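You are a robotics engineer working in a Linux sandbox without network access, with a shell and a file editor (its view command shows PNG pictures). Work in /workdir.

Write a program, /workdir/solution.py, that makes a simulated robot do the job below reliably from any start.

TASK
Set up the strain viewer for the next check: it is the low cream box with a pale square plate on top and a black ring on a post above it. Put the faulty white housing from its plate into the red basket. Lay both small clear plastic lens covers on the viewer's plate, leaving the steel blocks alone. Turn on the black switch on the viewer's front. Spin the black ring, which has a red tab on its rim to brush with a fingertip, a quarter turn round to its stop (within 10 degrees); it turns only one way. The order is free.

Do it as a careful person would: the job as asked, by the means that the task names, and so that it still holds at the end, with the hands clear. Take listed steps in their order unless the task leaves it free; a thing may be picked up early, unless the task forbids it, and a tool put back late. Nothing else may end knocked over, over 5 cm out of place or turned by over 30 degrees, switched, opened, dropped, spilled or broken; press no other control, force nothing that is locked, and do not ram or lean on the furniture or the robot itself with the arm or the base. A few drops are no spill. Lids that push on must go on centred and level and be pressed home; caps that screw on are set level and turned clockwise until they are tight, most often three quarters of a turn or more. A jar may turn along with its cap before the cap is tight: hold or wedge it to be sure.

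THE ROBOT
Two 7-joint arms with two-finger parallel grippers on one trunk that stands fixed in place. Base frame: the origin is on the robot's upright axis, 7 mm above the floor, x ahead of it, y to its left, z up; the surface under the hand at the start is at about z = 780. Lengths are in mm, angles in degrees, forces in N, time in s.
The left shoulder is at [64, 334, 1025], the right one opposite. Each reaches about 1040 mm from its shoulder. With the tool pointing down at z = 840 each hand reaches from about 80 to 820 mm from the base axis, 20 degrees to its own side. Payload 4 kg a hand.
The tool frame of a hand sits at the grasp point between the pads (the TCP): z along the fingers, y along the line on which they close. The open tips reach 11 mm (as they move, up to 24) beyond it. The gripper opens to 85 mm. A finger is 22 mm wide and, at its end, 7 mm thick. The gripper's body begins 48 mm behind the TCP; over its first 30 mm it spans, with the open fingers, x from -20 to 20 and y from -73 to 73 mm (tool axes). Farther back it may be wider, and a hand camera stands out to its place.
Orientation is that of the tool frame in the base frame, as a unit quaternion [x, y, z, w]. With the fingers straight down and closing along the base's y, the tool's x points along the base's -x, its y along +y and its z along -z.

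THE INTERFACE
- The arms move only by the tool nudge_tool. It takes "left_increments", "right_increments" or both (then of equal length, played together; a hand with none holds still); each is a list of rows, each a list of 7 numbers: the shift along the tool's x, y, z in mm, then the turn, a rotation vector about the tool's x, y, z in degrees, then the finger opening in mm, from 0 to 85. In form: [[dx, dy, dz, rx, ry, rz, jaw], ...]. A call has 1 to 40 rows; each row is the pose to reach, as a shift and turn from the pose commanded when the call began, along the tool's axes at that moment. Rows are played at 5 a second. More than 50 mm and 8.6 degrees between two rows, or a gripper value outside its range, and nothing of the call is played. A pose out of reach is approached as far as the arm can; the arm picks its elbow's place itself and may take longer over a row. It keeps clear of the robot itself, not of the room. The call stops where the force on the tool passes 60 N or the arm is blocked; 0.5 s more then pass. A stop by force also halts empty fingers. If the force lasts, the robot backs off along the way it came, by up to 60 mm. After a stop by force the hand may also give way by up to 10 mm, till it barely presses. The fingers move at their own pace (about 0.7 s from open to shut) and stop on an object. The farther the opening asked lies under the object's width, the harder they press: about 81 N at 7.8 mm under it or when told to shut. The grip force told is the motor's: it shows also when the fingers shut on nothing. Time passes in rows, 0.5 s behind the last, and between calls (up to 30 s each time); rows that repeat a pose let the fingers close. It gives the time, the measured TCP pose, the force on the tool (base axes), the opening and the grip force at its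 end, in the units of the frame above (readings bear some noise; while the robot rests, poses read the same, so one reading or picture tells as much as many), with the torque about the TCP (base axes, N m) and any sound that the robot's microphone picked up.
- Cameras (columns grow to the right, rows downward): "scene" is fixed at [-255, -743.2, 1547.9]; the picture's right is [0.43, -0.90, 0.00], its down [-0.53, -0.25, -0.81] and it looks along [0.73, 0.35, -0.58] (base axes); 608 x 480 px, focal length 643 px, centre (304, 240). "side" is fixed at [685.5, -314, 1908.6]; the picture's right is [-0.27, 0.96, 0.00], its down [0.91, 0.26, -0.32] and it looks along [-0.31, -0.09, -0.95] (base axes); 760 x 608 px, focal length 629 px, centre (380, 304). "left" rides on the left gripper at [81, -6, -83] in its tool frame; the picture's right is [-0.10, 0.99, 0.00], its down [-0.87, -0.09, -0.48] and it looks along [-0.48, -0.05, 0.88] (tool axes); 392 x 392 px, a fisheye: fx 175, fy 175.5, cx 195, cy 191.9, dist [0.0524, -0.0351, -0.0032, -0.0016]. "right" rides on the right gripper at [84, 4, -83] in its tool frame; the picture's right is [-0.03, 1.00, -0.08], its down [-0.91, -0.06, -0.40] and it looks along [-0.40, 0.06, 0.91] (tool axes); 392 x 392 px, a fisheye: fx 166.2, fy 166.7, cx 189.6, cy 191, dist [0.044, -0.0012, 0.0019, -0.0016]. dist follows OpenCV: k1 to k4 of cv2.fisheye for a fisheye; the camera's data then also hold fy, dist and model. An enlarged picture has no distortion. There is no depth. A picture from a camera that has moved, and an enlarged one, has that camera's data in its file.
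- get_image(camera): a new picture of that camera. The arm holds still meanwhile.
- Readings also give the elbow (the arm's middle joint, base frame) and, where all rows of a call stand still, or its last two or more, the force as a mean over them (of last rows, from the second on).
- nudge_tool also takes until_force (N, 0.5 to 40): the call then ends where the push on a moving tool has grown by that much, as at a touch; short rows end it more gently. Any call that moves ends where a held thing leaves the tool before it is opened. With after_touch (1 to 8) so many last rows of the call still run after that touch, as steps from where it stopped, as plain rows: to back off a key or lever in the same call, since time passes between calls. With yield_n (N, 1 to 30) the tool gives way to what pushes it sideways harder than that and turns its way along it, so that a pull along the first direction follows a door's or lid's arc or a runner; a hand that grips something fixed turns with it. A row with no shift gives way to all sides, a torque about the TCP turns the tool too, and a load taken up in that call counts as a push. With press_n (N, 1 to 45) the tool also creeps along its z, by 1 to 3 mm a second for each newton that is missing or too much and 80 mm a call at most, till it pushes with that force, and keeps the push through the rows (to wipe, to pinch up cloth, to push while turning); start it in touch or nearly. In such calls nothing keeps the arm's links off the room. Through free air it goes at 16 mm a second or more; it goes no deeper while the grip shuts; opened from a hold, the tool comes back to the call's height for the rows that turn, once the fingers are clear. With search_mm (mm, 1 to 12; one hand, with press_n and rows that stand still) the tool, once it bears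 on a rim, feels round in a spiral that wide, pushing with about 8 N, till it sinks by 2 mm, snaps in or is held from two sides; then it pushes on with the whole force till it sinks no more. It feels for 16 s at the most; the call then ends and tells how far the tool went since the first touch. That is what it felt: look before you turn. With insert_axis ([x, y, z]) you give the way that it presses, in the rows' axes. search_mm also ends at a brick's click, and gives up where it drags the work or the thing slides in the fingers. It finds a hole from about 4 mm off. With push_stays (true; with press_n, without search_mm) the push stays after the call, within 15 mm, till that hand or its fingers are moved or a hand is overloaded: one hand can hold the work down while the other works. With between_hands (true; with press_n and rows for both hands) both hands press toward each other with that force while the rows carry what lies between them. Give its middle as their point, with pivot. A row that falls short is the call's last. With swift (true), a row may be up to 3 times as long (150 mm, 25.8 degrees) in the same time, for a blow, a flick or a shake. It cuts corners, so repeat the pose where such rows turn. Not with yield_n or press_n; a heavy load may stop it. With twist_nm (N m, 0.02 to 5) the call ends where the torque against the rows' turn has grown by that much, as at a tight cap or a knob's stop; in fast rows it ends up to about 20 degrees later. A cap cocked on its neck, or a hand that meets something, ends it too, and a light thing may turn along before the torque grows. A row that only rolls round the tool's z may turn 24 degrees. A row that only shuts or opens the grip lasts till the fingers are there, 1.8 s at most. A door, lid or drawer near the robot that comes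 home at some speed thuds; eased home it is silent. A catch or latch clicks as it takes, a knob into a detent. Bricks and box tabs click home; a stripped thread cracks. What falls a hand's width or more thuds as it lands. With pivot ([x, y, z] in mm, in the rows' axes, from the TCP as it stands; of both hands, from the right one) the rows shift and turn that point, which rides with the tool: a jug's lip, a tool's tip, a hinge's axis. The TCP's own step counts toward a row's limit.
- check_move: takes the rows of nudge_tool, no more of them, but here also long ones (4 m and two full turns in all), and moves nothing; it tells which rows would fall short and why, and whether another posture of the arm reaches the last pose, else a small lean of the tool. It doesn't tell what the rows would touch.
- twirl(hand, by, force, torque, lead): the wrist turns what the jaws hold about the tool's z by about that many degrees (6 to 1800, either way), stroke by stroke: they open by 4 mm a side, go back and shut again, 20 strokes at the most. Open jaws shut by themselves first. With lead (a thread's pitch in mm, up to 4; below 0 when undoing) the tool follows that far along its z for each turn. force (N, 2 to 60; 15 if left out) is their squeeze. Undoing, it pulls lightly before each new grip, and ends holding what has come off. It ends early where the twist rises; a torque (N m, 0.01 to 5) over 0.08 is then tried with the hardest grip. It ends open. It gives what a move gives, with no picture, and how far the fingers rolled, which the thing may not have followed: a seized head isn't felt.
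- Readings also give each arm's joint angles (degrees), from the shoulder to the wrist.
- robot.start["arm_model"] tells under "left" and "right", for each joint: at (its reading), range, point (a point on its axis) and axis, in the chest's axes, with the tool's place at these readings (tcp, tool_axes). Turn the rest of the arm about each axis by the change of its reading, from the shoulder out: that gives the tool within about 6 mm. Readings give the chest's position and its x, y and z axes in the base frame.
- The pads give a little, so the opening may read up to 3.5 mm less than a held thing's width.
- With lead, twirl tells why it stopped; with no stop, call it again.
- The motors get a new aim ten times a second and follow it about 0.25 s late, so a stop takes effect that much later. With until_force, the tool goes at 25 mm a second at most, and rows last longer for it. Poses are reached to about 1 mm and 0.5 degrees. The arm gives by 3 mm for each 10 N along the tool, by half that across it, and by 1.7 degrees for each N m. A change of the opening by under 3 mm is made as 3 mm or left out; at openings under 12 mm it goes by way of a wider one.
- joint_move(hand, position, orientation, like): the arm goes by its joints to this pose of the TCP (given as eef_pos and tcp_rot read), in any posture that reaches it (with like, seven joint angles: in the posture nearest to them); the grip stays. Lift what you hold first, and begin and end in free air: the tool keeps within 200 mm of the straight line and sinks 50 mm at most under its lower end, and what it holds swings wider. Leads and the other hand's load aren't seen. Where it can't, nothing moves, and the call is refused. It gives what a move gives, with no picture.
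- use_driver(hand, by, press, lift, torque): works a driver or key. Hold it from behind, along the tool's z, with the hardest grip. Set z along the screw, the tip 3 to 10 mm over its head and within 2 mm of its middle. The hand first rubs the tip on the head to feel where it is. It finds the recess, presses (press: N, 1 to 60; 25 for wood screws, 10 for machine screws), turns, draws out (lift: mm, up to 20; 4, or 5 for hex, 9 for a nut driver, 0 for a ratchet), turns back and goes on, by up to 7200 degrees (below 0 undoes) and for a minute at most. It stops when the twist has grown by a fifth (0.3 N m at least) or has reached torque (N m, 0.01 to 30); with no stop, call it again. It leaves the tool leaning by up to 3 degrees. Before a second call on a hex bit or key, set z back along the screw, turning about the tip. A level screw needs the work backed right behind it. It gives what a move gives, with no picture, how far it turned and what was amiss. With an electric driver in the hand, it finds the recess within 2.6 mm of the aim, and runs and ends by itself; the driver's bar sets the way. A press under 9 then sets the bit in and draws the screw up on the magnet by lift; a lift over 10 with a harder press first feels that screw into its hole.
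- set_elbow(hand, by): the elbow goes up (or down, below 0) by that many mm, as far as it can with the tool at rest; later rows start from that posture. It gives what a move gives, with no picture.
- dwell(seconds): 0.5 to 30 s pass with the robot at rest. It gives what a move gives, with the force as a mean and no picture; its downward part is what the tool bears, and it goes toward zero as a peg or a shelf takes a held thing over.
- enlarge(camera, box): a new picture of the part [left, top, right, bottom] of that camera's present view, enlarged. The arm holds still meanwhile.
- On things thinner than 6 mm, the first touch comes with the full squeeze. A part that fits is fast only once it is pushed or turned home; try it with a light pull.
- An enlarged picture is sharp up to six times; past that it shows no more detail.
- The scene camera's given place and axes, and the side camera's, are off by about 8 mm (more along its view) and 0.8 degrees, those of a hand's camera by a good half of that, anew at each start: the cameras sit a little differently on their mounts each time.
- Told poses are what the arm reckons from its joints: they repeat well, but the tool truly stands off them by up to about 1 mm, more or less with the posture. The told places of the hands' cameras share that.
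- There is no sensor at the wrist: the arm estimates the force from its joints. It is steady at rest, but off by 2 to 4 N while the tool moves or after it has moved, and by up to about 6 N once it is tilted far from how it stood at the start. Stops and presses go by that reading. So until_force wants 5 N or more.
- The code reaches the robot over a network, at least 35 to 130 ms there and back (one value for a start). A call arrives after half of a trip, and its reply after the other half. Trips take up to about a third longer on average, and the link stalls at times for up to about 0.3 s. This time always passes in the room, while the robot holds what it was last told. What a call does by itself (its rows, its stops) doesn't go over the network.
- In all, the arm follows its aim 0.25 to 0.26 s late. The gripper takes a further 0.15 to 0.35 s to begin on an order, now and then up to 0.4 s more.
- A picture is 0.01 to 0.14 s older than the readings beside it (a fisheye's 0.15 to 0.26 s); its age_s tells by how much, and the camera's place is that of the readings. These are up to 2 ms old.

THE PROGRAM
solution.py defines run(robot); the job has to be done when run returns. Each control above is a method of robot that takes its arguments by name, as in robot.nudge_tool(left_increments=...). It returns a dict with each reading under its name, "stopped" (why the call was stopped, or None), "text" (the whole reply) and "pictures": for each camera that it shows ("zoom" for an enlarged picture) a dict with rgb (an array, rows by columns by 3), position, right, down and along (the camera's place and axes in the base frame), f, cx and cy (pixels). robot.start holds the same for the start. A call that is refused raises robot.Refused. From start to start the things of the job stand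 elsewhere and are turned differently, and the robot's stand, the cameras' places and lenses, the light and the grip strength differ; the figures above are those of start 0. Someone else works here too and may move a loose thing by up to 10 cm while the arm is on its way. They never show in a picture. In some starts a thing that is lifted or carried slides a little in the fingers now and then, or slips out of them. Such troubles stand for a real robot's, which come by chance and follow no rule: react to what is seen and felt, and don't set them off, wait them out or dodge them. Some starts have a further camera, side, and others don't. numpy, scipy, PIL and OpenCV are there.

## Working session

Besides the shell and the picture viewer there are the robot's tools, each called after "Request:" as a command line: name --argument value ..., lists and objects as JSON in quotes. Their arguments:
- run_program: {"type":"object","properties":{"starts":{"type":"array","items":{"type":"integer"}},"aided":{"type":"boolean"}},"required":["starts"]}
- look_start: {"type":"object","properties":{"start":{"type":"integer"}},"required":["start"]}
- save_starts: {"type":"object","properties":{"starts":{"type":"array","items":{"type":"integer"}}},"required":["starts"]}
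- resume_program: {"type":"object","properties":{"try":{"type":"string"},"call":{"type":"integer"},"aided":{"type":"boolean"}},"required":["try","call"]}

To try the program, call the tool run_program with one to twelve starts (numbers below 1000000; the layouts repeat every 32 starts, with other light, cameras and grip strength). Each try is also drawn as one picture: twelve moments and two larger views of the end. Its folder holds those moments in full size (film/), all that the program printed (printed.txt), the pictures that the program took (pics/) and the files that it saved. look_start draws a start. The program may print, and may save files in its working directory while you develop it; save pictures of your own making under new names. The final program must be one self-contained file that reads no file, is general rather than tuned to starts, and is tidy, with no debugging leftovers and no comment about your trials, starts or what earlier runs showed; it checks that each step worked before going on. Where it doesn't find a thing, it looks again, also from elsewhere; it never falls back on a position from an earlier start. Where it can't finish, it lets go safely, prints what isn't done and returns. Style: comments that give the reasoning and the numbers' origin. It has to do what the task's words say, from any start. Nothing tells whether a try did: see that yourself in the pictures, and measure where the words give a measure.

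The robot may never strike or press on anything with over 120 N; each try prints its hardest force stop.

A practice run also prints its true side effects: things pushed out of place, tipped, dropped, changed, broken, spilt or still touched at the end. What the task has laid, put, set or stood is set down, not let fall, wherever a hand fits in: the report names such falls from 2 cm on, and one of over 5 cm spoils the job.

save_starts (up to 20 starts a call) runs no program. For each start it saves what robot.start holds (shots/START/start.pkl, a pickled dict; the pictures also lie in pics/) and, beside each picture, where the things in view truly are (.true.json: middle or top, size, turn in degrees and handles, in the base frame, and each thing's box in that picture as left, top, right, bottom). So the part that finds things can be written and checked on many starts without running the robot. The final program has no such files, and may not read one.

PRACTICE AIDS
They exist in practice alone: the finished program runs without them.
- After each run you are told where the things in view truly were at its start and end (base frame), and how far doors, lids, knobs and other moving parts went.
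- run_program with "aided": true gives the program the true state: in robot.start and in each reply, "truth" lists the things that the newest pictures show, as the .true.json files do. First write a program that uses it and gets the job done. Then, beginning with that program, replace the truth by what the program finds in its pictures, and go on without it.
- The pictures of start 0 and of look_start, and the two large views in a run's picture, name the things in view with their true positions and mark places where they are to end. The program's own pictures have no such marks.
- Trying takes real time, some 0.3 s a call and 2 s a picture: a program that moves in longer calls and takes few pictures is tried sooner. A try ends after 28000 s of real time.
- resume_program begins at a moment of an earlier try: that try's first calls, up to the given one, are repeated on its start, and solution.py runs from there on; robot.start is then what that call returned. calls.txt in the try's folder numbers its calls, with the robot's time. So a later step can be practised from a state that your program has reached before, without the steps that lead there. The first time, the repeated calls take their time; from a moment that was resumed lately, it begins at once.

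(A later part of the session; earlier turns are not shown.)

```bash
cd /workdir/dev; cat src/35_looks.py src/40_plan.py src/45_scene.py
```

```text
# ----------------------------------------------------------------------------------------------
# How things look. White and clear parts on a pale bench have no colour to go by under changing
# light, but their edges are sharp; so each thing is a few convex solids whose edges are sought.
# ----------------------------------------------------------------------------------------------

PALE, DARK, RED = (0, 0), (1, 0), (0, 1)
# The least bend, in degrees, at which an edge inside the outline shows. Black parts show none.
CRISP, ROUND, BLACK = 35, 80, 180


class Shape:
    """solids: pairs of corner points and one of the bends above. marks: pairs of points and their tone."""

    def __init__(self, solids, marks=()):
        self.solids, self.planes, ends, faces, creases = solids, [], [], [], []
        for points, bend in solids:
            hull = ConvexHull(points)
            self.planes.append(np.unique(hull.equations.round(4), axis=0))
            for (face, corner), other in np.ndenumerate(hull.neighbors):
                cos = hull.equations[face, :3] @ hull.equations[other, :3]
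                if face < other and cos < 0.9995:
                    ends.append(hull.points[np.delete(hull.simplices[face], corner)])
                    faces.append(hull.equations[[face, other]])
                    creases.append(cos < np.cos(np.radians(bend)))
        self.ends, self.faces, self.creases = np.array(ends), np.array(faces), np.array(creases)
        self.marks = np.array([(*point, *tone) for points, tone in marks for point in points]).reshape(-1, 5)
        self.points = np.vstack([points for points, _ in solids])
        self.size = np.ptp(self.points, axis=0)
        self.on_edge = self.size[2] > self.size[1]

    def hides(self, eye, points):
        """Whether the ray from each point to the eye goes more than 0.2 mm deep through a solid."""
        hidden = np.zeros(len(points), bool)
        for planes in self.planes:
            outside, rate = points @ planes[:, :3].T + planes[:, 3] + 0.2, (eye - points) @ planes[:, :3].T + 1e-9
            crossing = -outside / rate
            hidden |= np.where(rate < 0, crossing, 0).max(1, initial=0) < np.where(rate > 0, crossing, 1).min(1, initial=1)
        return hidden

    def edges(self, eye, count):
        """Up to count points spread over the edges that show from the eye, and the piece of edge at each."""
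        facing = self.faces[..., :3] @ eye + self.faces[..., 3] > 0
        if not facing.any():     # the eye is inside, as a hand's camera may be in the basket
            return np.zeros((2, 0, 3))
        first, last = self.ends[(facing.sum(1) == 1) | (facing.all(1) & self.creases)].transpose(1, 0, 2)
        lengths = np.cumsum([0, *np.linalg.norm(last - first, axis=1)])
        at = (np.arange(count) + 0.5) * lengths[-1] / count
        edge = np.searchsorted(lengths, at) - 1
        ways = unit(last - first)[edge]
        points = first[edge] + ways * (at - lengths[edge])[:, None]
        shown = ~self.hides(eye, points)
        return points[shown], ways[shown] * lengths[-1] / count

    def lying(self, pitch, roll):
        """The same thing on another face, with the middle of its foot at the origin again."""
        axes = Place(0, 0, 0, 0, 1, pitch, roll).axes
        points = self.points @ axes.T
        foot = points.min(0) + np.ptp(points, axis=0) * [0.5, 0.5, 0]
        return Shape([(part @ axes.T - foot, bend) for part, bend in self.solids])


def slab(outline, *heights):
    return np.array([(x, y, z) for x, y in outline for z in heights], float)


def disc(x, y, radius, sides=16):
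    return [(x, y) + radius * heading(angle)[:2] for angle in np.arange(sides) * 360 / sides]


def rounded(half_x, half_y, radius):
    return [p for sx in (-1, 1) for sy in (-1, 1) for p in disc(sx * (half_x - radius), sy * (half_y - radius), radius)]


def chamfered(low, high, by):
    return np.vstack([corners(low + inset, high - inset) for inset in by * (1 - np.eye(3))])


def side_wall(profile, outer, inner):
    """The inner face ends within the floor and the end wall, since no seam shows on their outsides."""
    return np.array([(x, outer, z) for x, z in profile] + [(max(x, -33), inner, max(z, 0.5)) for x, z in profile])


TAB = slab(disc(-TAB_ORBIT, 0, TAB_RADIUS), RING_TOP, TAB_TOP)
PADDLE = chamfered((-20, -PADDLE_THICKNESS / 2, -15), (0, PADDLE_THICKNESS / 2, 15), 2)
COLLAR = slab(disc(0, 0, 12.4), 1, 6)[:, [2, 0, 1]]

TAB_SHAPE = Shape([(TAB, ROUND)], [(slab(disc(-TAB_ORBIT, 0, 3, 3), 297, 308, 319), RED)])    # about the ring's axis
SWITCH_SHAPE = Shape([(PADDLE, BLACK), (COLLAR, BLACK)], [(corners((-14, -1, -9), (-6, 1, 9)), DARK)])    # about its hub
VIEWER_SHAPE = Shape(
    [(corners((-70, -70, BOX_TOP), (70, 70, PLATE_TOP)), CRISP),
     (chamfered((-100, -100, FOOT_TOP), (100, 100, BOX_TOP), 8), CRISP),
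     (chamfered((-120, -120, 0), (160, 120, FOOT_TOP), 3), CRISP),
     (slab(disc(125, 0, 9), FOOT_TOP, 299), ROUND),
     (chamfered((65, -12, 275), (135, 12, 290), 3), BLACK),
     (np.vstack([slab(disc(0, 0, 66.8, 12), -4, 4), slab(disc(0, 0, 60, 12), -8, 8)]) + RING_MIDDLE, BLACK),
     *((slab(disc(x, y, 7.5), FOOT_TOP, 19), BLACK) for x in (-104, 144) for y in (-104, 104))],
    [(slab(disc(0, 0, 56, 7), 0) + RING_MIDDLE, DARK), (slab([(85, 0), (98, 0), (111, 0)], 283), DARK),
     (slab(disc(0, 0, 80, 8), BOX_TOP), PALE)])

# The basket is found by its red outline alone: its lattice and rim have too many like edges.
BASKET_SHAPE = Shape(
    [(np.vstack([corners((-93, -64, 0), (93, 64, 0)), corners((-118, -88, 58), (118, 88, 61))]), BLACK)],
    [(slab(itertools.product((-100, -35, 35, 100), (-70, 0, 70)), 58), RED)])

COVER_SHAPE = Shape([(slab(rounded(26.7, 17.8, 6), 0, 12.5), ROUND), (slab(rounded(24, 15, 6), 11.5, 16), ROUND)])

HOUSING_SHAPE = Shape(     # floor, left wall, right wall, end wall, rib
    [(slab([(-33, -23.5), (-33, 23.5), (18, 23.5), (29.3, 14.7), (33.7, 2), (32.3, -12.5), (24, -23.5)], 0, 3), ROUND),
     (side_wall([(-33.5, 0), (-33.5, 20), (-10, 20), (2, 17.5), (12, 11), (18, 2), (18, 0)], 24, 21), ROUND),
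     (side_wall([(-33.5, 0), (-33.5, 20), (0, 20), (10, 17), (19, 11), (24, 3.5), (24, 0)], -24, -21), ROUND),
     (corners((-33.5, -23.5, 0.5), (-30.5, 23.5, 19.7)), ROUND),
     (corners((1, -22, 2), (3, 22, RIB_TOP)), ROUND)])

# These only serve to tell what is hidden, and which edges are accounted for.
BASKET_WALLS = Shape([(corners(low, high), ROUND) for name, low, high, _ in basket_blocks() if name == "basket"])
SURROUNDINGS = Shape(
    [(corners(low, high), BLACK) for name, low, high, _ in FIXTURES if name in ("gauge", "light booth")]
    + [(np.array([(x, *p) for x, y, z in ends for p in disc(y, z, 3.3, 8)]), BLACK) for ends in zip(LEAD, LEAD[1:])])


# ----------------------------------------------------------------------------------------------
# Planning: clearances, postures for a stroke of the tool, and ways through free air.
# ----------------------------------------------------------------------------------------------

NO_LOAD = np.zeros((0, 4))
WORK_GAP = 1.5       # least gap during a slow stroke, over the 2 mm in the hand's outline
JOINT_LEVERS = np.array([1, 1, 0.7, 0.7, 0.3, 0.3, 0.1])     # about how far each joint's turn moves the hand

# A stroke is a short row of tool poses that begins in free air. cost ranks it among its rivals.
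Stroke = namedtuple("Stroke", "poses cost")
Option = namedtuple("Option", "stroke first last cost")     # with the postures at its two ends
Route = namedtuple("Route", "postures cost")


class Room:
    """Upright blocks with rounded edges, and the idle arm. groups: pairs of a place and blocks in its
    frame; these are grown by the doubt about where they are."""

    def __init__(self, groups, doubt, idle_arm):
        rows, self.names = [], []
        for place, blocks, grown in [(*group, doubt) for group in groups] + [(Place(0, 0, 0, 0, 1), STAND, 0)]:
            for name, low, high, radius in blocks:
                low, high = np.array(low, float), np.array(high, float)
                half = place.scale * ((high - low) / 2 - [radius, radius, 0]) + grown * EZ
                rows.append([*place.to_base((low + high) / 2), *heading(place.yaw)[:2], *half, place.scale * radius + grown])
                self.names.append(name)
        for x, y, z, radius in idle_arm:
            rows.append([x, y, z, 1, 0, 0, 0, radius + 20, radius + 20])
            self.names.append("idle arm")
        self.rows = np.array(rows, np.float32)

    @staticmethod
    def distances(points, rows):
        x, y, z, cos, sin, half_x, half_y, half_z, radius = rows.T
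        points = points.astype(np.float32)
        dx, dy = points[:, :1] - x, points[:, 1:2] - y

        def corner(a, b):
            return np.sqrt(np.maximum(a, 0) ** 2 + np.maximum(b, 0) ** 2) + np.minimum(np.maximum(a, b), 0)

        flat = corner(np.abs(cos * dx + sin * dy) - half_x, np.abs(cos * dy - sin * dx) - half_y) - radius
        return corner(flat, np.abs(points[:, 2:] - z) - half_z)

    def gap(self, centres, radii, touching=()):
        """For each set of spheres, the least gap to the blocks not named in touching, up to 60 mm.
        A block that is far from a ball round all the spheres is left out, for speed."""
        rows = self.rows[[name not in touching for name in self.names]]
        out = np.full(len(centres), 60.0)
        for i in range(0, len(centres), 64):
            part = centres[i:i + 64]
            middle = part.mean(1)
            size = (np.linalg.norm(part - middle[:, None], axis=2) + radii).max()
            near = rows[self.distances(middle, rows).min(0) < size + 60]
            if len(near):
                gaps = self.distances(part.reshape(-1, 3), near).min(1).reshape(len(part), -1) - radii
                out[i:i + 64] = np.minimum(gaps.min(1), 60.0)
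        return out

    def open_to(self, eye, points):
        """Which of the points can be seen from the eye. Rays are tested every 12 mm over the 700 mm
        next to the points; beyond that they have left everything that is tall."""
        points = np.atleast_2d(points)
        length = np.linalg.norm(eye - points, axis=1)[:, None, None]
        rays = points[:, None] + unit(eye - points)[:, None] * np.minimum(np.arange(15, 700, 12)[:, None], length)
        return self.gap(rays, np.zeros(1), ("stand", "thing", "target")) > 0


def carried(tools, spheres):
    return spheres[:, :3] @ tools[:, :3, :3].transpose(0, 2, 1) + tools[:, None, :3, 3]


class Planner:
    """Plans for one arm with a given opening and load (spheres in the tool frame).
    tried: the last poses of earlier strokes."""

    def __init__(self, arm, room, opening, load=NO_LOAD, tried=()):
        self.arm, self.room, self.load, self.tried = arm, room, load, tried
        self.fingers, self.body = finger_spheres(opening), body_spheres(opening, arm.camera)

    def hand_gaps(self, tools, touching=(), loaded=True):
        """The gaps of the fingers with the load, and of the hand's body. The fingers and the load may
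        come up to the blocks named in touching. The block named target is the load before it is taken."""
        tips = self.room.gap(carried(tools, self.fingers), self.fingers[:, 3], touching)
        if loaded and len(self.load):
            tips = np.minimum(tips, self.room.gap(carried(tools, self.load), self.load[:, 3], (*touching, "target")))
        return tips, self.room.gap(carried(tools, self.body), self.body[:, 3])

    def arm_gaps(self, q):
        """The links against the room, and the hand against the arm's own upper arm and column."""
        tools, points, axes = self.arm.forward(q)
        gaps = [self.room.gap(*self.arm.link_spheres(tools, points, axes))]
        hand, shoulder = carried(tools, HAND_BULK), points[:, None, 1]
        for link in (points[:, None, 3] - shoulder, -285 * EZ):
            along = np.clip(((hand - shoulder) * link).sum(-1) / (link * link).sum(-1), 0, 1)
            apart = np.linalg.norm(hand - shoulder - along[..., None] * link, axis=2) - HAND_BULK[:, 3] - 75
            gaps.append(apart.min(1))
        return gaps

    def gaps(self, q):
        """For each posture: the fingers with the load, the hand's body, and the three of arm_gaps."""
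        return np.column_stack([*self.hand_gaps(self.arm.forward(q)[0]), *self.arm_gaps(q)])

    def gap_between(self, poses, touching):
        """The hand's least gap between the poses of a stroke, where the viewer's thin lead may lie."""
        tools = np.linspace(poses[:-1], poses[1:], 5)[1:-1].reshape(-1, 4, 4)
        return np.min(self.hand_gaps(tools, touching, loaded=False), initial=np.inf)

    def options(self, strokes, touching=(), least=WORK_GAP, most=60):
        """The postures in which the best strokes can be made, cheapest first. Narrow gaps, joints
        near their limits and joints that have to race all add to a stroke's own cost. So does being
        within some 20 degrees and 30 mm of an earlier stroke: a second try is made another way."""
        strokes = [s for s in strokes if self.arm.may_reach(np.array(s.poses)).all()]
        if not strokes:
            return []
        poses = np.array([s.poses for s in strokes])
        # At the last pose a load rests where it lies or is to lie, so its own gap doesn't count.
        gaps = np.array([self.hand_gaps(poses[:, i], touching if i else (), i == 0 or i < poses.shape[1] - 1)
                         for i in range(poses.shape[1])])
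        gaps = np.vstack([gaps.min(0), gaps[0].min(0) - 6])     # tips, body, and the beginning in free air
        cost = np.array([s.cost for s in strokes]) + np.array([6, 12, 8]) @ (1 / (np.maximum(gaps, 0) + 2))
        cost += 4 * sum(np.exp(-(((poses[:, -1] - old) / (0.5, 0.5, 0.5, 30)) ** 2).sum((1, 2))) for old in self.tried)
        clear = (i for i in np.argsort(cost) if gaps[:, i].min() >= least and self.gap_between(poses[i], touching) >= least)
        chosen = np.fromiter(itertools.islice(clear, most), int)
        if not len(chosen):
            return []
        q, index = self.arm.postures(poses[chosen, 0])
        index, trail = chosen[index], np.zeros((len(q), 0, 7))
        for i in range(poses.shape[1]):
            q, reached = self.arm.follow(q, poses[index, i])
            good = reached & (self.arm.slack(q) > 3)
            q, index, trail = q[good], index[good], np.concatenate([trail, q[:, None]], axis=1)[good]
        if not len(q):
            return []
        checked = trail[:, sorted({*range(0, trail.shape[1], 2), trail.shape[1] - 1})]
        arm_gap = np.min(self.arm_gaps(checked.reshape(-1, 7)), axis=0).reshape(len(q), -1).min(1)
        race = np.degrees(np.abs(np.diff(trail, axis=1)).max(axis=(1, 2), initial=0))
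        cost = cost[index] + 12 / (np.maximum(arm_gap, 0) + 4) + 12 / self.arm.slack(trail).min(1) + (race / 25) ** 2
        return [Option(strokes[index[i]], trail[i, 0], trail[i, -1], cost[i])
                for i in np.argsort(cost) if arm_gap[i] >= least and race[i] < 45]

    def way_points(self, way, spread, draw):
        """Random postures round a way. With a load they are drawn in the room, so that the load stays
        near its track while the hand swings round it."""
        def along(rows, t):
            return np.column_stack([np.interp(t, np.linspace(0, 1, len(rows)), column) for column in rows.T])

        count = 400
        t, spread = draw.uniform(-0.1, 1.1, count), spread * draw.uniform(0.2, 1.2, (count, 1))
        via = along(way, t)
        if len(self.load):
            track = self.arm.forward(way)[0][:, :3, 3]
            points = along(track, t + draw.normal(0, spread[:, 0])) + draw.normal(0, spread * (120, 120, 80))
            turns = Rotation.from_rotvec(draw.normal(0, spread * (0.4, 0.4, 1.6))).as_matrix()
            via = self.arm.follow(via, pose(turns @ self.arm.forward(via)[0][:, :3, :3], points), 8)[0]
        else:
            via = via + draw.normal(0, spread * np.ones(7))
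        return np.clip(via, self.arm.low + 0.1, self.arm.high - 0.1)

    def route(self, start, goal, wanted, toll=None):
        """Postures from start to goal with straight legs in joint space that keep the wanted gap, and
        the way's cost; or None. Way points are drawn round the straight line, ever wider, and each is
        joined to the best way so far and to its neighbours. toll(tools) prices the time spent at
        tool poses. With one, or if it is winding, the first way found is bettered in further rounds."""
        nodes = ends = np.array([start, goal])
        end_gaps = self.gaps(ends)

        def prices(a, b):
            rates, size = np.ones(len(a)), np.abs(b - a).max(1)
            for spacing in (12, 1.2):     # a quick sieve first; 1.2 degrees are at most 20 mm at the hand
                legs = np.flatnonzero(np.isfinite(rates))
                if not len(legs):
                    break
                counts = (np.degrees(size[legs]) / spacing).astype(int) + 3
                q = np.vstack([np.linspace(a[leg], b[leg], count) for leg, count in zip(legs, counts)])
                # Near an end that is itself closer to something, the gap only has to grow.
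                away = np.degrees(np.abs(q[:, None] - ends).max(2))
                need = np.minimum((end_gaps - 3 + wanted * away[..., None] / 40).min(1), wanted)
                rate = np.where((self.gaps(q) >= need).all(1), 1.0, np.inf)
                if toll:
                    rate += toll(self.arm.forward(q)[0])
                rates[legs] = np.add.reduceat(rate, np.cumsum(counts) - counts) / counts
            return rates * (size + 0.3 * np.linalg.norm(b - a, axis=1) + 0.25)     # the last for the halt

        net, draw = np.full((2, 2), prices(ends[:1], ends[1:])[0]), np.random.default_rng(0)
        way, widening, narrowing = [0, 1], iter(np.linspace(0.2, 1.2, 12)), iter((0.6, 0.4, 0.3, 0.2, 0.1))
        while True:
            costs, following = dijkstra(net, directed=False, indices=1, return_predecessors=True)
            found = np.isfinite(costs[0])
            if found:
                way = [0]
                while way[-1] != 1:
                    way.append(following[way[-1]])
            spread = next(narrowing if found else widening, None)
            if not spread or found and len(way) <= 3 and not toll:
                return Route(list(nodes[way]), costs[0]) if found else None
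            via = self.way_points(nodes[way], spread, draw)
            via = via[self.gaps(via).min(1) >= wanted][:70]
            new, nodes = np.arange(len(via)) + len(nodes), np.vstack([nodes, via])
            apart = np.linalg.norm((via[:, None] - nodes) * JOINT_LEVERS, axis=2)
            apart[:, way], apart[np.arange(len(via)), new] = 0, np.inf
            i, j = (index.ravel() for index in np.broadcast_arrays(new[:, None], np.argsort(apart)[:, :len(way) + 3]))
            net = np.pad(net, (0, len(via)), constant_values=np.inf)
            net[i, j] = prices(nodes[i], nodes[j])


# ----------------------------------------------------------------------------------------------
# What is known about the workplace.
# ----------------------------------------------------------------------------------------------

# shapes: the thing on each face that it can lie on. period: the turn after which it looks the same.
# step: of the sweeps for it, in mm. hold_at: where along its length it is gripped. sides: the
# directions, in its own frame, from which the hand may come. tilts: the fingers' angles from the upright.
Kind = namedtuple("Kind", "name shapes period step hold_at sides tilts")
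HOUSING = Kind("housing", [HOUSING_SHAPE.lying(*way) for way in ((0, 0), (0, 180), (14, 180), (0, 90), (0, -90))],
               360, 3.0, -8.0, (0, 180), (5, 20, 30, 37, 44, 50, 57, 64))     # held by its two tall walls
COVER = Kind("lens cover", [COVER_SHAPE.lying(0, roll) for roll in (0, 180, 90, -90)],
             180, 3.0, 0.0, (0, 90, 180, 270), (5, 20, 30, 37, 44, 57))
BASKET = Kind("basket", [BASKET_SHAPE], 180, 8.0, 0.0, (), ())


class Thing:
    def __init__(self, kind):
        self.kind, self.place, self.shape = kind, None, kind.shapes[0]
        self.views = ()      # the pictures that show it at this place
        self.fallen = False  # whether it slipped out of the fingers when it was last held

    def moved_to(self, place):
        self.place, self.views = place, ()

    def believe(self, match):
        """Take a match over, if there is one. Returns whether there is."""
        if match:
            self.place, self.shape, self.views = match.place, match.shape, match.views
        return bool(match)


class Scene:
    def __init__(self):
        self.viewer, self.ring_turn = None, 0.0
        self.doubt = 60.0     # mm by which the viewer may be off: one far camera can't tell size from distance
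        self.housing, self.basket, self.covers = Thing(HOUSING), Thing(BASKET), [Thing(COVER), Thing(COVER)]

    def known_things(self, without):
        return [thing for thing in (self.basket, self.housing, *self.covers) if thing.place and thing is not without]

    def room(self, arm_spheres=NO_LOAD, target=None, without=None):
        groups = [(self.viewer, FIXTURES + tab_block(self.ring_turn))]
        for thing in self.known_things(without):
            solid = solid_block("target" if thing is target else "thing", thing.shape.size)
            groups.append((thing.place, basket_blocks() if thing is self.basket else solid))
        return Room(groups, self.doubt, arm_spheres)

    def screens(self, sought):
        things = [(BASKET_WALLS if thing is self.basket else thing.shape, thing.place) for thing in self.known_things(sought)]
        return [(VIEWER_SHAPE, self.viewer), (SURROUNDINGS, self.viewer), *things]

    def in_basket(self, place):
        if not self.basket.place:
            return False
        x, y, z = np.abs(self.basket.place.to_model(place.foot))
        return x < 95 and y < 65 and z < 30

    def on_plate(self, place):
        """A cover reaches 30 mm from its middle, so this keeps all of it on the plate of 140 mm."""
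        x, y, z = np.abs(self.viewer.to_model(place.foot) - PLATE_TOP * EZ)
        return max(x, y) < 40 and z < 5

    def let_down(self, thing, points):
        """The points let down on to whatever would bear the thing there."""
        x, y, _ = self.viewer.to_model(points).T
        heights = np.select([np.maximum(abs(x), abs(y)) < 96, (100 < x) & (x < 160) & (abs(y) < 120)], [PLATE_TOP, FOOT_TOP])
        if self.basket in self.known_things(thing):
            heights += BASKET_FLOOR * (np.abs(self.basket.place.to_model(points))[:, :2] < (95, 65)).all(1)
        return self.viewer.to_base(np.column_stack([x, y, heights]))

    def resting(self, thing, place):
        return place._replace(z=self.let_down(thing, [place.foot])[0, 2], scale=self.viewer.scale)

    def possible_feet(self, thing, points):
        """Those of the points, let down, at which the thing could lie. This rules out the other cover
        and the corner with the steel blocks."""
        feet = self.let_down(thing, points)
        spots = self.viewer.to_model(feet)[:, :2]
        on_bench = ((spots > BENCH[:2]) & (spots < BENCH[2:])).all(1)
        may_share = ("lead", "thing") if thing is self.basket else ("lead",)
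        return feet[on_bench & (self.room(without=thing).gap(feet[:, None] + 12 * EZ, np.zeros(1), may_share) > 6)]

    def support(self, place):
        """The names of the blocks that a thing at this place lies on."""
        height = self.viewer.to_model(place.foot)[2]
        if self.in_basket(place):
            return "basket floor", "bench"
        return ("box",) if height > 60 else ("foot",) if height > 10 else ("bench",)

    def gap_round(self, thing, shape, place, touching):
        spheres = filling(place.scale * shape.size)
        return self.room(without=thing).gap(carried(place.level[None], spheres), spheres[:, 3], touching)[0]

    def is_free(self, thing, place, gap):
        """Whether the thing could lie here: well on a surface, and with this gap all round."""
        x, y, z = self.viewer.to_model(place.foot)
        on_top = max(abs(x), abs(y)) < 76 if z > 60 else x > BENCH[0] + 45 and y > BENCH[1] + 45
        return on_top and self.gap_round(thing, thing.shape, place, self.support(place)) >= gap

    def is_possible(self, thing, match):
        """A fallen thing may lean on something low, but it can't stand within something tall."""
        low = ("foot", "lead", "thing", *self.support(match.place))
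        return thing is self.basket or self.gap_round(thing, match.shape, match.place, low) > -6

    def fall_toll(self, tools):
        """The harm if a load fell from these tool poses. Hard parts bounce about as far as they
        fall, so it is the greater the nearer the bench's edges are. The plate's middle catches a fall."""
        x, y, z = self.viewer.to_model(tools[..., :3, 3]).T
        fall = z - 25 - PLATE_TOP * np.clip((90 - np.maximum(abs(x), abs(y))) / 40, 0, 1)     # it hangs 25 mm low
        return (fall / 60) ** 2 * (1 + 8 * np.exp((BENCH[0] - x) / 90) + 8 * np.exp((BENCH[1] - y) / 90))

    # Spots are pairs of a place and its cost.

    def basket_spots(self):
        basket = self.basket.place
        return [(Place(*basket.to_base([x, y, BASKET_FLOOR]), basket.yaw + turn, basket.scale), np.hypot(x, 2 * y) / 200)
                for x, y, turn in itertools.product((-50, 0, 50), (-20, 0, 20), range(0, 360, 30))]

    def plate_spots(self):
        """Toward the plate's corners, so that either cover leaves room for the other and the fingers."""
        return [(Place(*self.viewer.to_base([x, y, PLATE_TOP]), self.viewer.yaw + turn, self.viewer.scale), 0.0)
                for x, y, turn in itertools.product((-29, 29), (-29, 29), range(0, 360, 15))]

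    def open_spots(self, thing):
        """Bare bench to the left and right of the viewer, for a change of grip."""
        spots = [Place(*self.viewer.to_base([x, y, 0]), 0.0, self.viewer.scale)
                 for x, y in itertools.product((-190, -110, -30, 50), (-215, -180, 185, 225))]
        spots = [s for s in spots if np.linalg.norm(s.foot - thing.place.foot) > 40 and self.is_free(thing, s, 35)]
        return [(spot._replace(yaw=turn), 0.0) for spot in spots for turn in range(0, 360, 30)]
```

```bash
cd /workdir/dev; cat src/50_strokes.py src/55_body.py src/60_camera.py
```

```text
# ----------------------------------------------------------------------------------------------
# Strokes: the tool's ways to take, set down, turn and look.
# ----------------------------------------------------------------------------------------------

TIP_LIFT = 2.5    # the pads' lowest corner over the surface: the cameras find heights to about 1 mm

# take, put: the tool's pose in the thing's level frame as it lies now, and as it is to lie.
# laid: its shape then. load: spheres round it in the tool's frame.
Grip = namedtuple("Grip", "take put laid width opening load cost")


def leaning(lean, tilt):
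    """The direction from the tips to the wrist: tilt degrees from the upright, toward the heading lean."""
    return np.sin(np.radians(tilt)) * heading(lean) + np.cos(np.radians(tilt)) * EZ


def grips(thing, play):
    """Grips across a thing, opened play mm wider than it. The fingers close level and tilt about the
    line on which they close, because the ring hangs over the plate and an upright hand doesn't fit
    under it. Where reach or the post forbid a square grip, the fingers may stand skew to the sides;
    the thing then either turns square as they close or is held by the pads' edges."""
    kind, scale = thing.kind, thing.place.scale
    ways = [(thing.shape, side, skew, np.eye(4)) for side in kind.sides for skew in (0, -10, 10, -20, 20)]
    if kind is COVER and thing.shape.on_edge:
        # If it is taken by its ends, the hand can rock over by a quarter turn on the way and lay it flat.
        flat = kind.shapes[0]
        ways += [(flat, side, 0, pose(spin(EX, side), scale * flat.size[[0, 2, 1]] * [0, side / 180, 0.5]))
                 for side in (90, -90)]
    for (laid, side, skew, rocked), tilt, flip, raised in itertools.product(ways, kind.tilts, (1, -1), (0, 4)):
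        if raised and tilt < 45:      # a higher grip only serves to keep a low hand off the surface
            continue
        size, hold = scale * laid.size, scale * kind.hold_at * EX
        width, length = size[[1, 0]] if side % 180 == 0 else size[[0, 1]]
        tool = tool_pose(flip * heading(side + skew + 90), -leaning(side + skew, tilt), np.zeros(3))
        pad = apply(tool, [(x, 0, tip_reach(width) - back) for x in np.linspace(-PAD_HALF, PAD_HALF, 8)
                           for back in range(0, 38, 3)])
        lift = max(TIP_LIFT + raised, size[2] - 28) - pad[:, 2].min()     # the pad, 38 mm long, spans its top edge
        # The part of the pad that lies on the thing's side is centred on the place to hold.
        contact = pad[pad[:, 2] + lift < size[2]].mean(0)
        tool = shifted(tool, hold + [-contact[0], -contact[1], lift])
        spheres = filling(size + [2, 2, 0])
        frames = [np.linalg.inv(tool) @ pose(spin(EZ, turn), hold) for turn in {0, skew}]
        load = np.vstack([np.column_stack([apply(frame, spheres[:, :3] - hold), spheres[:, 3]]) for frame in frames])
        span = width * np.cos(np.radians(skew)) + length * abs(np.sin(np.radians(skew)))
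        cost = (tilt / 60) ** 2 + (skew / 11) ** 2 + raised / 2.5 + 0.5 * (width > length)
        cost += 20 * laid.on_edge     # the last resort
        yield Grip(rocked @ tool, tool, laid, width, min(span + play, WIDE_OPEN), load, cost)


def landings(end, cost, shares=(1,)):
    """Strokes that end at this tool pose: in from the wrist's side along one of several slopes (the
    flat, long ones pass under the ring), and the last few mm straight down. shares: of the slopes' lengths."""
    x, y, z = -end[:3, 2]
    lean, tilt = np.degrees([np.arctan2(y, x), np.arccos(z)])
    slopes = ((0, 70, 14), (min(tilt, 50), 60, 12), (68, 80, 6), (80, 140, 5))
    for (slope, length, drop), share in itertools.product(slopes, shares):
        poses = [shifted(end, drop * EZ + t * length * leaning(lean, slope)) for t in np.linspace(share, 0, 5)]
        yield Stroke([*poses, end], cost + share * length / 200 + 3 / drop)


# The shut fingers are 13 mm thick at the tip, and 27 mm from 6 mm behind it.
FINGERTIP = np.array([(sx * x, sy * y, tip_reach(0) - back) for sx in (-1, 1) for sy in (-1, 1)
                      for x, y, first in ((PAD_HALF, 6.5, 0), (7.5, 13.5, 6)) for back in range(first, 40, 2)])


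def fingertip_at(point, ahead, z, roll, floor, top):
    """The tool pose in which the shut fingers, along z, just touch an upright face at point from
    behind. They reach down to floor; the face ends at top. At a roll of 0 or 180 degrees their
    broad edge is in front."""
    tool = tool_pose(spin(z, roll) @ unit(ahead - z * (ahead @ z)), z, np.zeros(3))
    outline = apply(tool, FINGERTIP)
    lift = floor - outline[:, 2].min()
    outline = outline[outline[:, 2] + lift < top]
    reach, across = outline @ ahead, np.cross(EZ, ahead)
    middle = (outline[reach > reach.max() - 2] @ across).mean()
    return shifted(tool, (point - reach.max() * ahead - middle * across) * [1, 1, 0] + lift * EZ)


def finger_directions(step, rolls):
    """Directions and rolls for a pushing finger, with a cost that favours the upright and the square."""
    leans = [(0, 0)] + list(itertools.product(range(0, 360, step), (15, 28, 38, 46, 53)))
    return [(-leaning(lean, tilt), roll + flip, (tilt / 35) ** 2 + abs(roll) / 60 + 2 * (roll % 90 > 0))
            for lean, tilt in leans for roll in rolls for flip in (0, 180)]


def push_strokes(thing, side, skew, distance):
    """Slide a thing toward side (degrees, in its own frame) with the shut fingers. They may go skew to
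    the face that they bear on, but always along a line through its middle, so that it doesn't spin away."""
    kind, place = thing.kind, thing.place
    size, ahead, way = place.scale * thing.shape.size, heading(place.yaw + side), heading(place.yaw + side + skew)
    middle, (half, half_across) = place.to_base(kind.hold_at * EX), size[[0, 1] if side % 180 == 0 else [1, 0]] / 2
    if half * abs(np.tan(np.radians(skew))) > half_across:
        return
    # A face is given by how far ahead of the foot's middle it lies, and how low the fingers may go there.
    outside, inside = (-half, TIP_LIFT + 1), (half - WALL, RIB_TOP + 1)
    faces = [outside]
    if thing.shape is HOUSING.shapes[0]:     # it can be drawn by a wall's inner face; its nose has no wall
        faces = {0: [outside], 180: [inside]}.get(side, [outside, inside])
    for (offset, floor), (z, roll, cost) in itertools.product(faces, finger_directions(6, range(-60, 91, 30))):
        point = middle + way * (offset - (middle - place.foot) @ ahead) / (way @ ahead)
        touch = fingertip_at(point, ahead, z, roll, place.z + floor, place.z + size[2] - 1)
        along = [shifted(touch, t * way) for t in (-5, distance / 3, 2 * distance / 3, distance, distance - 5)]
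        up = 50 * unit(EZ - 2 * z)
        # The fingers come in lengthwise, or else back over the thing and down behind it.
        for come in ((up, up / 2), (30 * EZ + 45 * way, 20 * EZ)):
            yield Stroke([*(shifted(along[0], by) for by in come), *along, shifted(along[-1], up)], cost)


def ring_strokes(viewer, turn, beyond):
    """Brush the tab round with the shut fingers' tip, from turn to some degrees beyond the stop.
    The fingers keep their direction and only roll, so that their broad edge always faces the tab."""
    floor, top = (viewer.to_base([0, 0, z])[2] for z in (RING_TOP + 11, TAB_TOP))
    for z, roll, cost in finger_directions(20, [0]):
        arc = []
        for angle in [*np.linspace(turn - 10, 90 + beyond, 10), 80]:
            ahead = viewer.axes @ heading(angle - 90)
            behind = viewer.to_base(tab_position(angle)) - viewer.scale * TAB_RADIUS * ahead
            arc.append(fingertip_at(behind, ahead, z, roll, floor, top))
        yield Stroke([shifted(arc[0], 45 * EZ), *arc, shifted(arc[-1], 45 * EZ)], cost)


SWITCH_OPENING = 50.0     # the idle finger then stays well clear of the 30 mm paddle


def switch_strokes(viewer, turn, beyond):
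    """Push the paddle's upper end over with one pad, from turn to some degrees beyond ON.
    A gripped paddle would swing the wrist through 440 mm, which the arm often can't follow; this way
    the hand keeps its attitude. slant is the fingers' angle from the switch's axis, cant the pad's
    angle from the upright; the paddle goes from 45 degrees left of the upright to 45 right."""
    axis, scale = viewer.axes[:, 0], viewer.scale

    def blade(angle):
        along = viewer.axes @ spin(EX, angle) @ EZ
        return along, np.cross(axis, along)

    for slant, cant, flip in itertools.product(range(40, 91, 10), (-30, -20, -10, 0, 10), (1, -1)):
        up, ahead = blade(cant)
        sin, cos = np.sin(np.radians(slant)), np.cos(np.radians(slant))
        z, edge = cos * axis - sin * up, sin * axis + cos * up
        # The pad's inner corner stays 2 mm off the collar. The point that bears lies further along
        # the tip's edge, where that leaves the paddle, 18 mm out from the collar.
        run = min(2 * PAD_HALF, (18 * scale - 2) / sin)
        to_tcp = (run - PAD_HALF) * edge - tip_reach(SWITCH_OPENING) * z + SWITCH_OPENING / 2 * ahead
        hub = viewer.to_base(SWITCH_HUB) - (2 + run * sin) * axis
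        arc = []
        for angle in np.linspace(turn, 90 + beyond, 9) - 45:
            along, normal = blade(angle)
            # While the paddle leans toward the pad, its end bears on the pad's face; the tip reaches
            # well past it, or it would ride up on the end. Later the tip bears on the paddle's face,
            # and reaches less far, for a longer lever.
            end = hub + scale * (14 * along - PADDLE_THICKNESS / 2 * normal)
            past = scale * np.interp(angle, (-25, 15), (8.5, 5.0))
            arc.append(tool_pose(flip * ahead, z, end - past * (up if angle < cant else along) + to_tcp))
        come, leave = shifted(arc[0], -6 * ahead), shifted(arc[-1], -8 * blade(45)[1])
        yield Stroke([shifted(come, -50 * z), come, *arc, leave, shifted(leave, -50 * z)],
                     ((cant + 20) / 20) ** 2 + ((slant - 70) / 30) ** 2)


def faces_switch(viewer, eye):
    """Whether the eye is within 50 degrees of the switch's axis."""
    return unit(viewer.to_model(eye) - SWITCH_HUB)[0] < -0.64


def eye_points(target, distances, elevations):
    return [target + distance * leaning(azimuth, 90 - elevation)
            for distance, elevation, azimuth in itertools.product(distances, elevations, range(0, 360, 30))]


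def look_poses(arm, eye, target):
    """Tool poses from which the hand's camera sees the target. It is kept 18 degrees above the middle
    of the picture, which leaves some 27 degrees round it free of the fingers."""
    ray, sight = arm.camera[:3, :3] @ spin(EX, 18) @ EZ, unit(target - eye)
    from_ray = np.linalg.inv(tool_pose(unit(np.cross(ray, EX)), ray, arm.camera[:3, 3]))
    return [tool_pose(spin(sight, roll) @ unit(np.cross(sight, EZ)), sight, eye) @ from_ray for roll in range(0, 360, 45)]


# ----------------------------------------------------------------------------------------------
# Driving the arms.
# ----------------------------------------------------------------------------------------------

GUARD = 8.0       # N that end a stroke as a touch: twice the error of the force reading


class Refusal(Trouble):
    pass


class Body:
    """Turns poses and postures into the robot's controls, and keeps the latest readings."""

    def __init__(self, robot):
        self.robot, self.reading = robot, robot.start
        self.arms = [Arm(hand, robot.start) for hand in ("left", "right")]
        self.jaw = {arm: min(self.width(arm), WIDE_OPEN) for arm in self.arms}
        self.aim = {arm: self.tool(arm) for arm in self.arms}     # rows count from the pose last commanded
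        self.settled = True

    def tool(self, arm):
        return arm.read_pose(self.reading)

    def joints(self, arm):
        return arm.read_joints(self.reading)

    def width(self, arm):
        return self.reading[arm.hand + "_width"]

    def force(self, arm):
        return np.array(self.reading[arm.hand + "_ft_force"])

    def spheres(self):
        """Both arms as they stand, to tell what they hide from a camera."""
        return np.vstack([arm.outline(self.reading, np.vstack([finger_spheres(width), body_spheres(width, arm.camera)]))
                          for arm in self.arms for width in [min(self.width(arm), WIDE_OPEN)]])

    def send(self, control, **arguments):
        """Returns why the call was stopped, or None."""
        try:
            reply = getattr(self.robot, control)(**arguments)
        except self.robot.Refused as refusal:
            raise Refusal(f"the robot refused a move ({refusal})") from None
        self.reading, self.settled = {**self.reading, **reply}, control == "dwell"
        return reply["stopped"]

    def enlarge(self, camera, box):
        """A picture may be 0.26 s older than the pose that comes with it, so the arm has to rest first."""
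        if not self.settled:
            self.send("dwell", seconds=0.5)
        return self.robot.enlarge(camera=camera, box=box)["pictures"]["zoom"]

    def note_aim(self, arm, goal):
        cut_short = self.reading["stopped"] or "out of reach" in self.reading["text"]
        self.aim[arm] = self.tool(arm) if cut_short else goal

    def glide(self, arm, poses, step=20.0, guard=None):
        """Through the poses in straight lines, step mm and 6 degrees a row at the most.
        Returns why it was stopped, or None."""
        path = [self.aim[arm]]
        for goal in poses:
            here = path[-1]
            shift, turn = goal[:3, 3] - here[:3, 3], Rotation.from_matrix(here[:3, :3].T @ goal[:3, :3]).as_rotvec()
            count = int(max(np.linalg.norm(shift) / step, np.degrees(np.linalg.norm(turn)) / 6)) + 1
            path += [pose(here[:3, :3] @ Rotation.from_rotvec(t * turn).as_matrix(), here[:3, 3] + t * shift)
                     for t in np.arange(1, count + 1) / count]
        for first in range(1, len(path), 40):
            part = path[first:first + 40]
            steps = np.linalg.inv(self.aim[arm]) @ np.array(part)
            rows = np.column_stack([steps[:, :3, 3], Rotation.from_matrix(steps[:, :3, :3]).as_rotvec(degrees=True),
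                                    np.full(len(steps), self.jaw[arm])])
            arguments = {arm.hand + "_increments": rows.tolist(), **({"until_force": guard} if guard else {})}
            stopped = self.send("nudge_tool", **arguments)
            self.note_aim(arm, part[-1])
            if stopped:
                return stopped
        return None

    def set_jaw(self, arm, opening):
        """The gripper may take 0.75 s to begin and 0.7 s to move, so the pose is held for six rows."""
        self.jaw[arm] = float(np.clip(opening, 0, WIDE_OPEN))
        self.send("nudge_tool", **{arm.hand + "_increments": [[0, 0, 0, 0, 0, 0, self.jaw[arm]]] * 6})
        self.note_aim(arm, self.aim[arm])

    def go_to(self, arm, posture):
        """Returns why it was stopped, or None."""
        goal = arm.forward(posture)[0][0]
        stopped = self.send("joint_move", hand=arm.hand, position=goal[:3, 3].tolist(),
                            orientation=Rotation.from_matrix(goal[:3, :3]).as_quat().tolist(),
                            like=np.degrees(posture).tolist())
        self.note_aim(arm, goal)
        return stopped


# ----------------------------------------------------------------------------------------------
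# Cameras. All looking is done in enlarged pictures: they are sharper and have no distortion.
# ----------------------------------------------------------------------------------------------


class Camera:
    def __init__(self, name, picture, arm=None):
        self.name, self.arm, self.told = name, arm, told_pose(picture)
        self.size = np.array(picture["rgb"].shape[1::-1])
        self.focal = np.array([picture["f"], picture.get("fy", picture["f"])])
        self.centre = np.array([picture["cx"], picture["cy"]])
        self.fisheye = picture["dist"] if picture.get("model") == "fisheye" else None
        # How it truly sits against its told place (mm and degrees in its own axes), and the stated size of that.
        self.error = np.zeros(6)
        self.slack = np.array([8, 8, 14, 0.8, 0.8, 0.8]) * (0.5 if arm else 1)
        self.dazzled = False     # whether a quarter of a picture has been burnt out, so that pale parts may vanish

    def corrected(self, told):
        return told @ pose(Rotation.from_rotvec(self.error[3:], degrees=True).as_matrix(), self.error[:3])

    def now(self, reading):
        return self.corrected(self.arm.read_pose(reading) @ self.arm.camera if self.arm else self.told)

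    def pixels(self, slopes):
        """Where rays with these slopes against the camera's axis lie in the whole picture."""
        if self.fisheye is not None:
            angle = np.arctan(np.linalg.norm(slopes, axis=-1, keepdims=True))
            slopes = unit(slopes) * angle * np.polyval([*self.fisheye[::-1], 1], angle ** 2)
        return self.centre + self.focal * slopes

    def box(self, reading, points):
        """The part of the picture to enlarge for these points, or None if they are out of view. Beyond
        a slope of 1.6 an enlarged picture is too stretched to be of use; past six times nothing is gained."""
        local = apply(np.linalg.inv(self.now(reading)), points)
        slopes = np.clip(local[:, :2] / np.maximum(local[:, 2:], 1), -1.6, 1.6)
        pixels = np.clip(self.pixels(slopes), 0, self.size)
        if local[:, 2].max() < 30 or np.ptp(slopes, axis=0).min() < 0.01 or np.ptp(pixels, axis=0).min() < 6:
            return None
        # A fisheye's box is widened till it holds its own straightened corners, so the innermost ones count.
        frame = self.pixels(corners(slopes.min(0), slopes.max(0))).reshape(2, 2, 2)
        low = np.clip([frame[0, :, 0].max(), frame[:, 0, 1].max()], 0, self.size)
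        high = np.clip([frame[1, :, 0].min(), frame[:, 1, 1].min()], 0, self.size)
        half = np.maximum(high - low, self.size / 8) / 2
        middle = np.clip((low + high) / 2, half, self.size - half)
        return np.round([*(middle - half), *(middle + half)]).astype(int).tolist()


def blur(image, sigma):
    return cv2.GaussianBlur(image, (0, 0), sigma)


class View:
    """A picture without distortion. robot: spheres round the robot's parts as they stood.
    screens: pairs of a shape and its place that may hide what is sought."""

    def __init__(self, camera, picture, robot, screens=()):
        self.camera, self.told, self.robot, self.screens = camera, told_pose(picture), robot, screens
        self.lens = np.array([[picture["f"], 0, picture["cx"] - 0.5], [0, picture["f"], picture["cy"] - 0.5], [0, 0, 1]])
        self.rgb = picture["rgb"].astype(np.float32)
        self.size = np.array(self.rgb.shape[1::-1])
        self.fields = {}

    @property
    def eye(self):
        return apply(self.told, self.camera.error[:3])

    def rays(self, points):
        """Pixels times depth, and depth."""
        return apply(np.linalg.inv(self.camera.corrected(self.told)), points) @ self.lens.T

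    def pixels(self, points):
        rays = self.rays(points)
        return rays[..., :2] / np.maximum(rays[..., 2:], 1)

    def per_mm(self, points):
        return self.lens[0, 0] / max(np.median(self.rays(points)[:, 2]), 30)

    def outline(self, shape, place, count):
        points, pieces = shape.edges(place.to_model(self.eye), count)
        return place.to_base(points), place.scale * pieces @ place.axes.T

    @cached_property
    def unexplained(self):
        """0 within about 1 mm of the screens' own edges, which could pass for a thing's; 1 elsewhere."""
        mask = np.ones(self.size[::-1], np.uint8)
        for shape, place in self.screens:
            points, pieces = self.outline(shape, place, 800)
            ends = np.stack([points - pieces / 2, points + pieces / 2], axis=1)[self.frames(points)]
            if len(ends):
                width = int(2 * self.per_mm(ends[:, 0])) + 2
                cv2.polylines(mask, list(self.pixels(ends).round().astype(np.int32)), False, 0, width)
        return mask

    def frames(self, points):
        pixels = self.pixels(points)
        return ((pixels > 2) & (pixels < self.size - 3)).all(1) & (self.rays(points)[:, 2] > 30)

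    def shows(self, points):
        shown = self.frames(points)
        to_robot, radii = self.robot[:, :3] - self.eye, self.robot[:, 3]
        along, distance = unit(points - self.eye) @ to_robot.T, np.linalg.norm(points - self.eye, axis=1)
        shown &= ~((along > radii) & (along < distance[:, None]) & ((to_robot ** 2).sum(1) - along ** 2 < radii ** 2)).any(1)
        for shape, place in self.screens:
            shown &= ~shape.hides(place.to_model(self.eye), place.to_model(points))
        return shown

    def read(self, image, points, shifts):
        """The image's values at each point (columns) after each shift (rows)."""
        rays = self.rays(points).astype(np.float32).T[:, None]
        rays = rays + (self.rays(shifts) - self.rays(np.zeros(3))).astype(np.float32).T[:, :, None]
        u, v = rays[:2] / np.maximum(rays[2], 1) + 0.5
        width, height = self.size.tolist()
        at = np.clip(v, 0, height - 1).astype(np.int32) * width + np.clip(u, 0, width - 1).astype(np.int32)
        return image.reshape(width * height, *image.shape[2:]).take(at, axis=0)

    @cached_property
    def tones(self):
        """How dark and how red each pixel is, from 0 to 1. Black parts have under 0.35 of the bench's
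        brightness. In red ones red exceeds the other colours by over 0.5 of itself; a colour cast gives 0.2."""
        rgb = blur(self.rgb, 0.8)
        brightness = rgb.max(2)
        red = np.clip(((rgb[..., 0] - rgb[..., 1:].max(2)) / (rgb[..., 0] + 12) - 0.25) / 0.15, 0, 1)
        dark = np.clip((0.55 - brightness / (np.percentile(brightness, 80) + 1)) / 0.2, 0, 1)
        return np.pad(np.dstack([dark * (1 - red), red])[1:-1, 1:-1], ((1, 1), (1, 1), (0, 0)), constant_values=0.15)

    def keep_red_outlines(self):
        """Wipe out all edges but those round red things. They get the faint contrast of a pale part."""
        red = binary_fill_holes(self.tones[..., 1] > 0.5)[..., None]
        self.tones, self.rgb = red * np.float32(RED), red * np.float32([3, 3, 3])

    def edge_field(self, sigma):
        """For each pixel a complex number: its phase is twice the direction across the edge, its size
        goes to 1 on any edge that stands out of the grain, however faint. Soft shading is taken off,
        but only where that lessens the slope: else every strong edge would get a false one on each side."""
        sigma = 1.26 ** round(np.log(max(sigma, 0.8)) / np.log(1.26))
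        if sigma not in self.fields:
            fine, soft = (cv2.Sobel(image, -1, 1, 0) + 1j * cv2.Sobel(image, -1, 0, 1)
                          for image in (blur(self.rgb, sigma), blur(self.rgb, 3 * sigma)))
            sharp = fine - 0.85 * soft
            energies = [(np.abs(slope) ** 2).sum(2) for slope in (fine, sharp)]
            slope, energy = np.where(np.less(*energies)[..., None], fine, sharp), np.minimum(*energies)
            grain = np.percentile(energy[::4, ::4], 35) + (0.2 / sigma) ** 2
            field = (slope ** 2).sum(2) / (np.maximum(energy, blur(energy, 1.5 * sigma)) + 4 * grain)
            self.fields[sigma] = np.pad(field[1:-1, 1:-1], 1).astype(np.complex64) * self.unexplained
        return self.fields[sigma]

    def directions(self, points, pieces):
        """How pieces of edge run in the picture, as complex numbers."""
        return unit(self.pixels(points + pieces) - self.pixels(points)) @ [1, 1j]

    def edge_evidence(self, points, pieces, shifts, grain):
        """For each piece of edge after each shift: 1 where the picture has such an edge, -1 where it has
        one across it, and 0 where it has none. Clutter thus adds up to nothing. grain is the blur in mm;
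        it sets how exactly the edges have to lie."""
        field = self.edge_field(grain * self.per_mm(points))
        return (self.read(field, points, shifts) * np.conj(-self.directions(points, pieces) ** 2).astype(np.complex64)).real

    def nearest_edges(self, points, pieces, reach):
        """Look up to reach mm across each piece of edge. Returns where an edge is, the direction across
        it (mm per pixel) and whether there is one. Averaging along the piece brings out faint edges."""
        pixels, per_mm = self.pixels(points), self.per_mm(points)
        along = self.pixels(points + pieces) - pixels
        across = unit(along[:, ::-1] * [1, -1])
        reach = max(reach * per_mm, 2)
        steps = np.arange(-reach - 3, reach + 3, 0.5)
        strips = (pixels[:, None, None] + along[:, None, None] * np.linspace(-0.5, 0.5, 7)[:, None, None]
                  + across[:, None, None] * steps[:, None]).astype(np.float32)
        colours = cv2.remap(self.rgb, strips.reshape(len(points), -1, 2), None, cv2.INTER_LINEAR,
                            borderMode=cv2.BORDER_REPLICATE).reshape(len(points), 7, -1, 3).mean(1)
        slope = np.linalg.norm(gaussian_filter1d(colours, 2, axis=1, order=1), axis=2)
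        grain = np.percentile(slope, 25) + 0.02
        before, peak, after, steps = slope[:, :-2], slope[:, 1:-1], slope[:, 2:], steps[1:-1]
        merit = (peak > before) & (peak >= after) & (peak > 2 * grain) & (np.abs(steps) <= reach)
        merit = merit * peak / (peak + 6 * grain) * np.exp(-0.7 * (steps / reach) ** 2)
        best = np.arange(len(points)), merit.argmax(1)
        offset = steps[best[1]] + 0.25 * (after - before)[best] / np.maximum((2 * peak - before - after)[best], 1e-6)
        return pixels + across * offset[:, None], across / per_mm, merit[best] > 0
```

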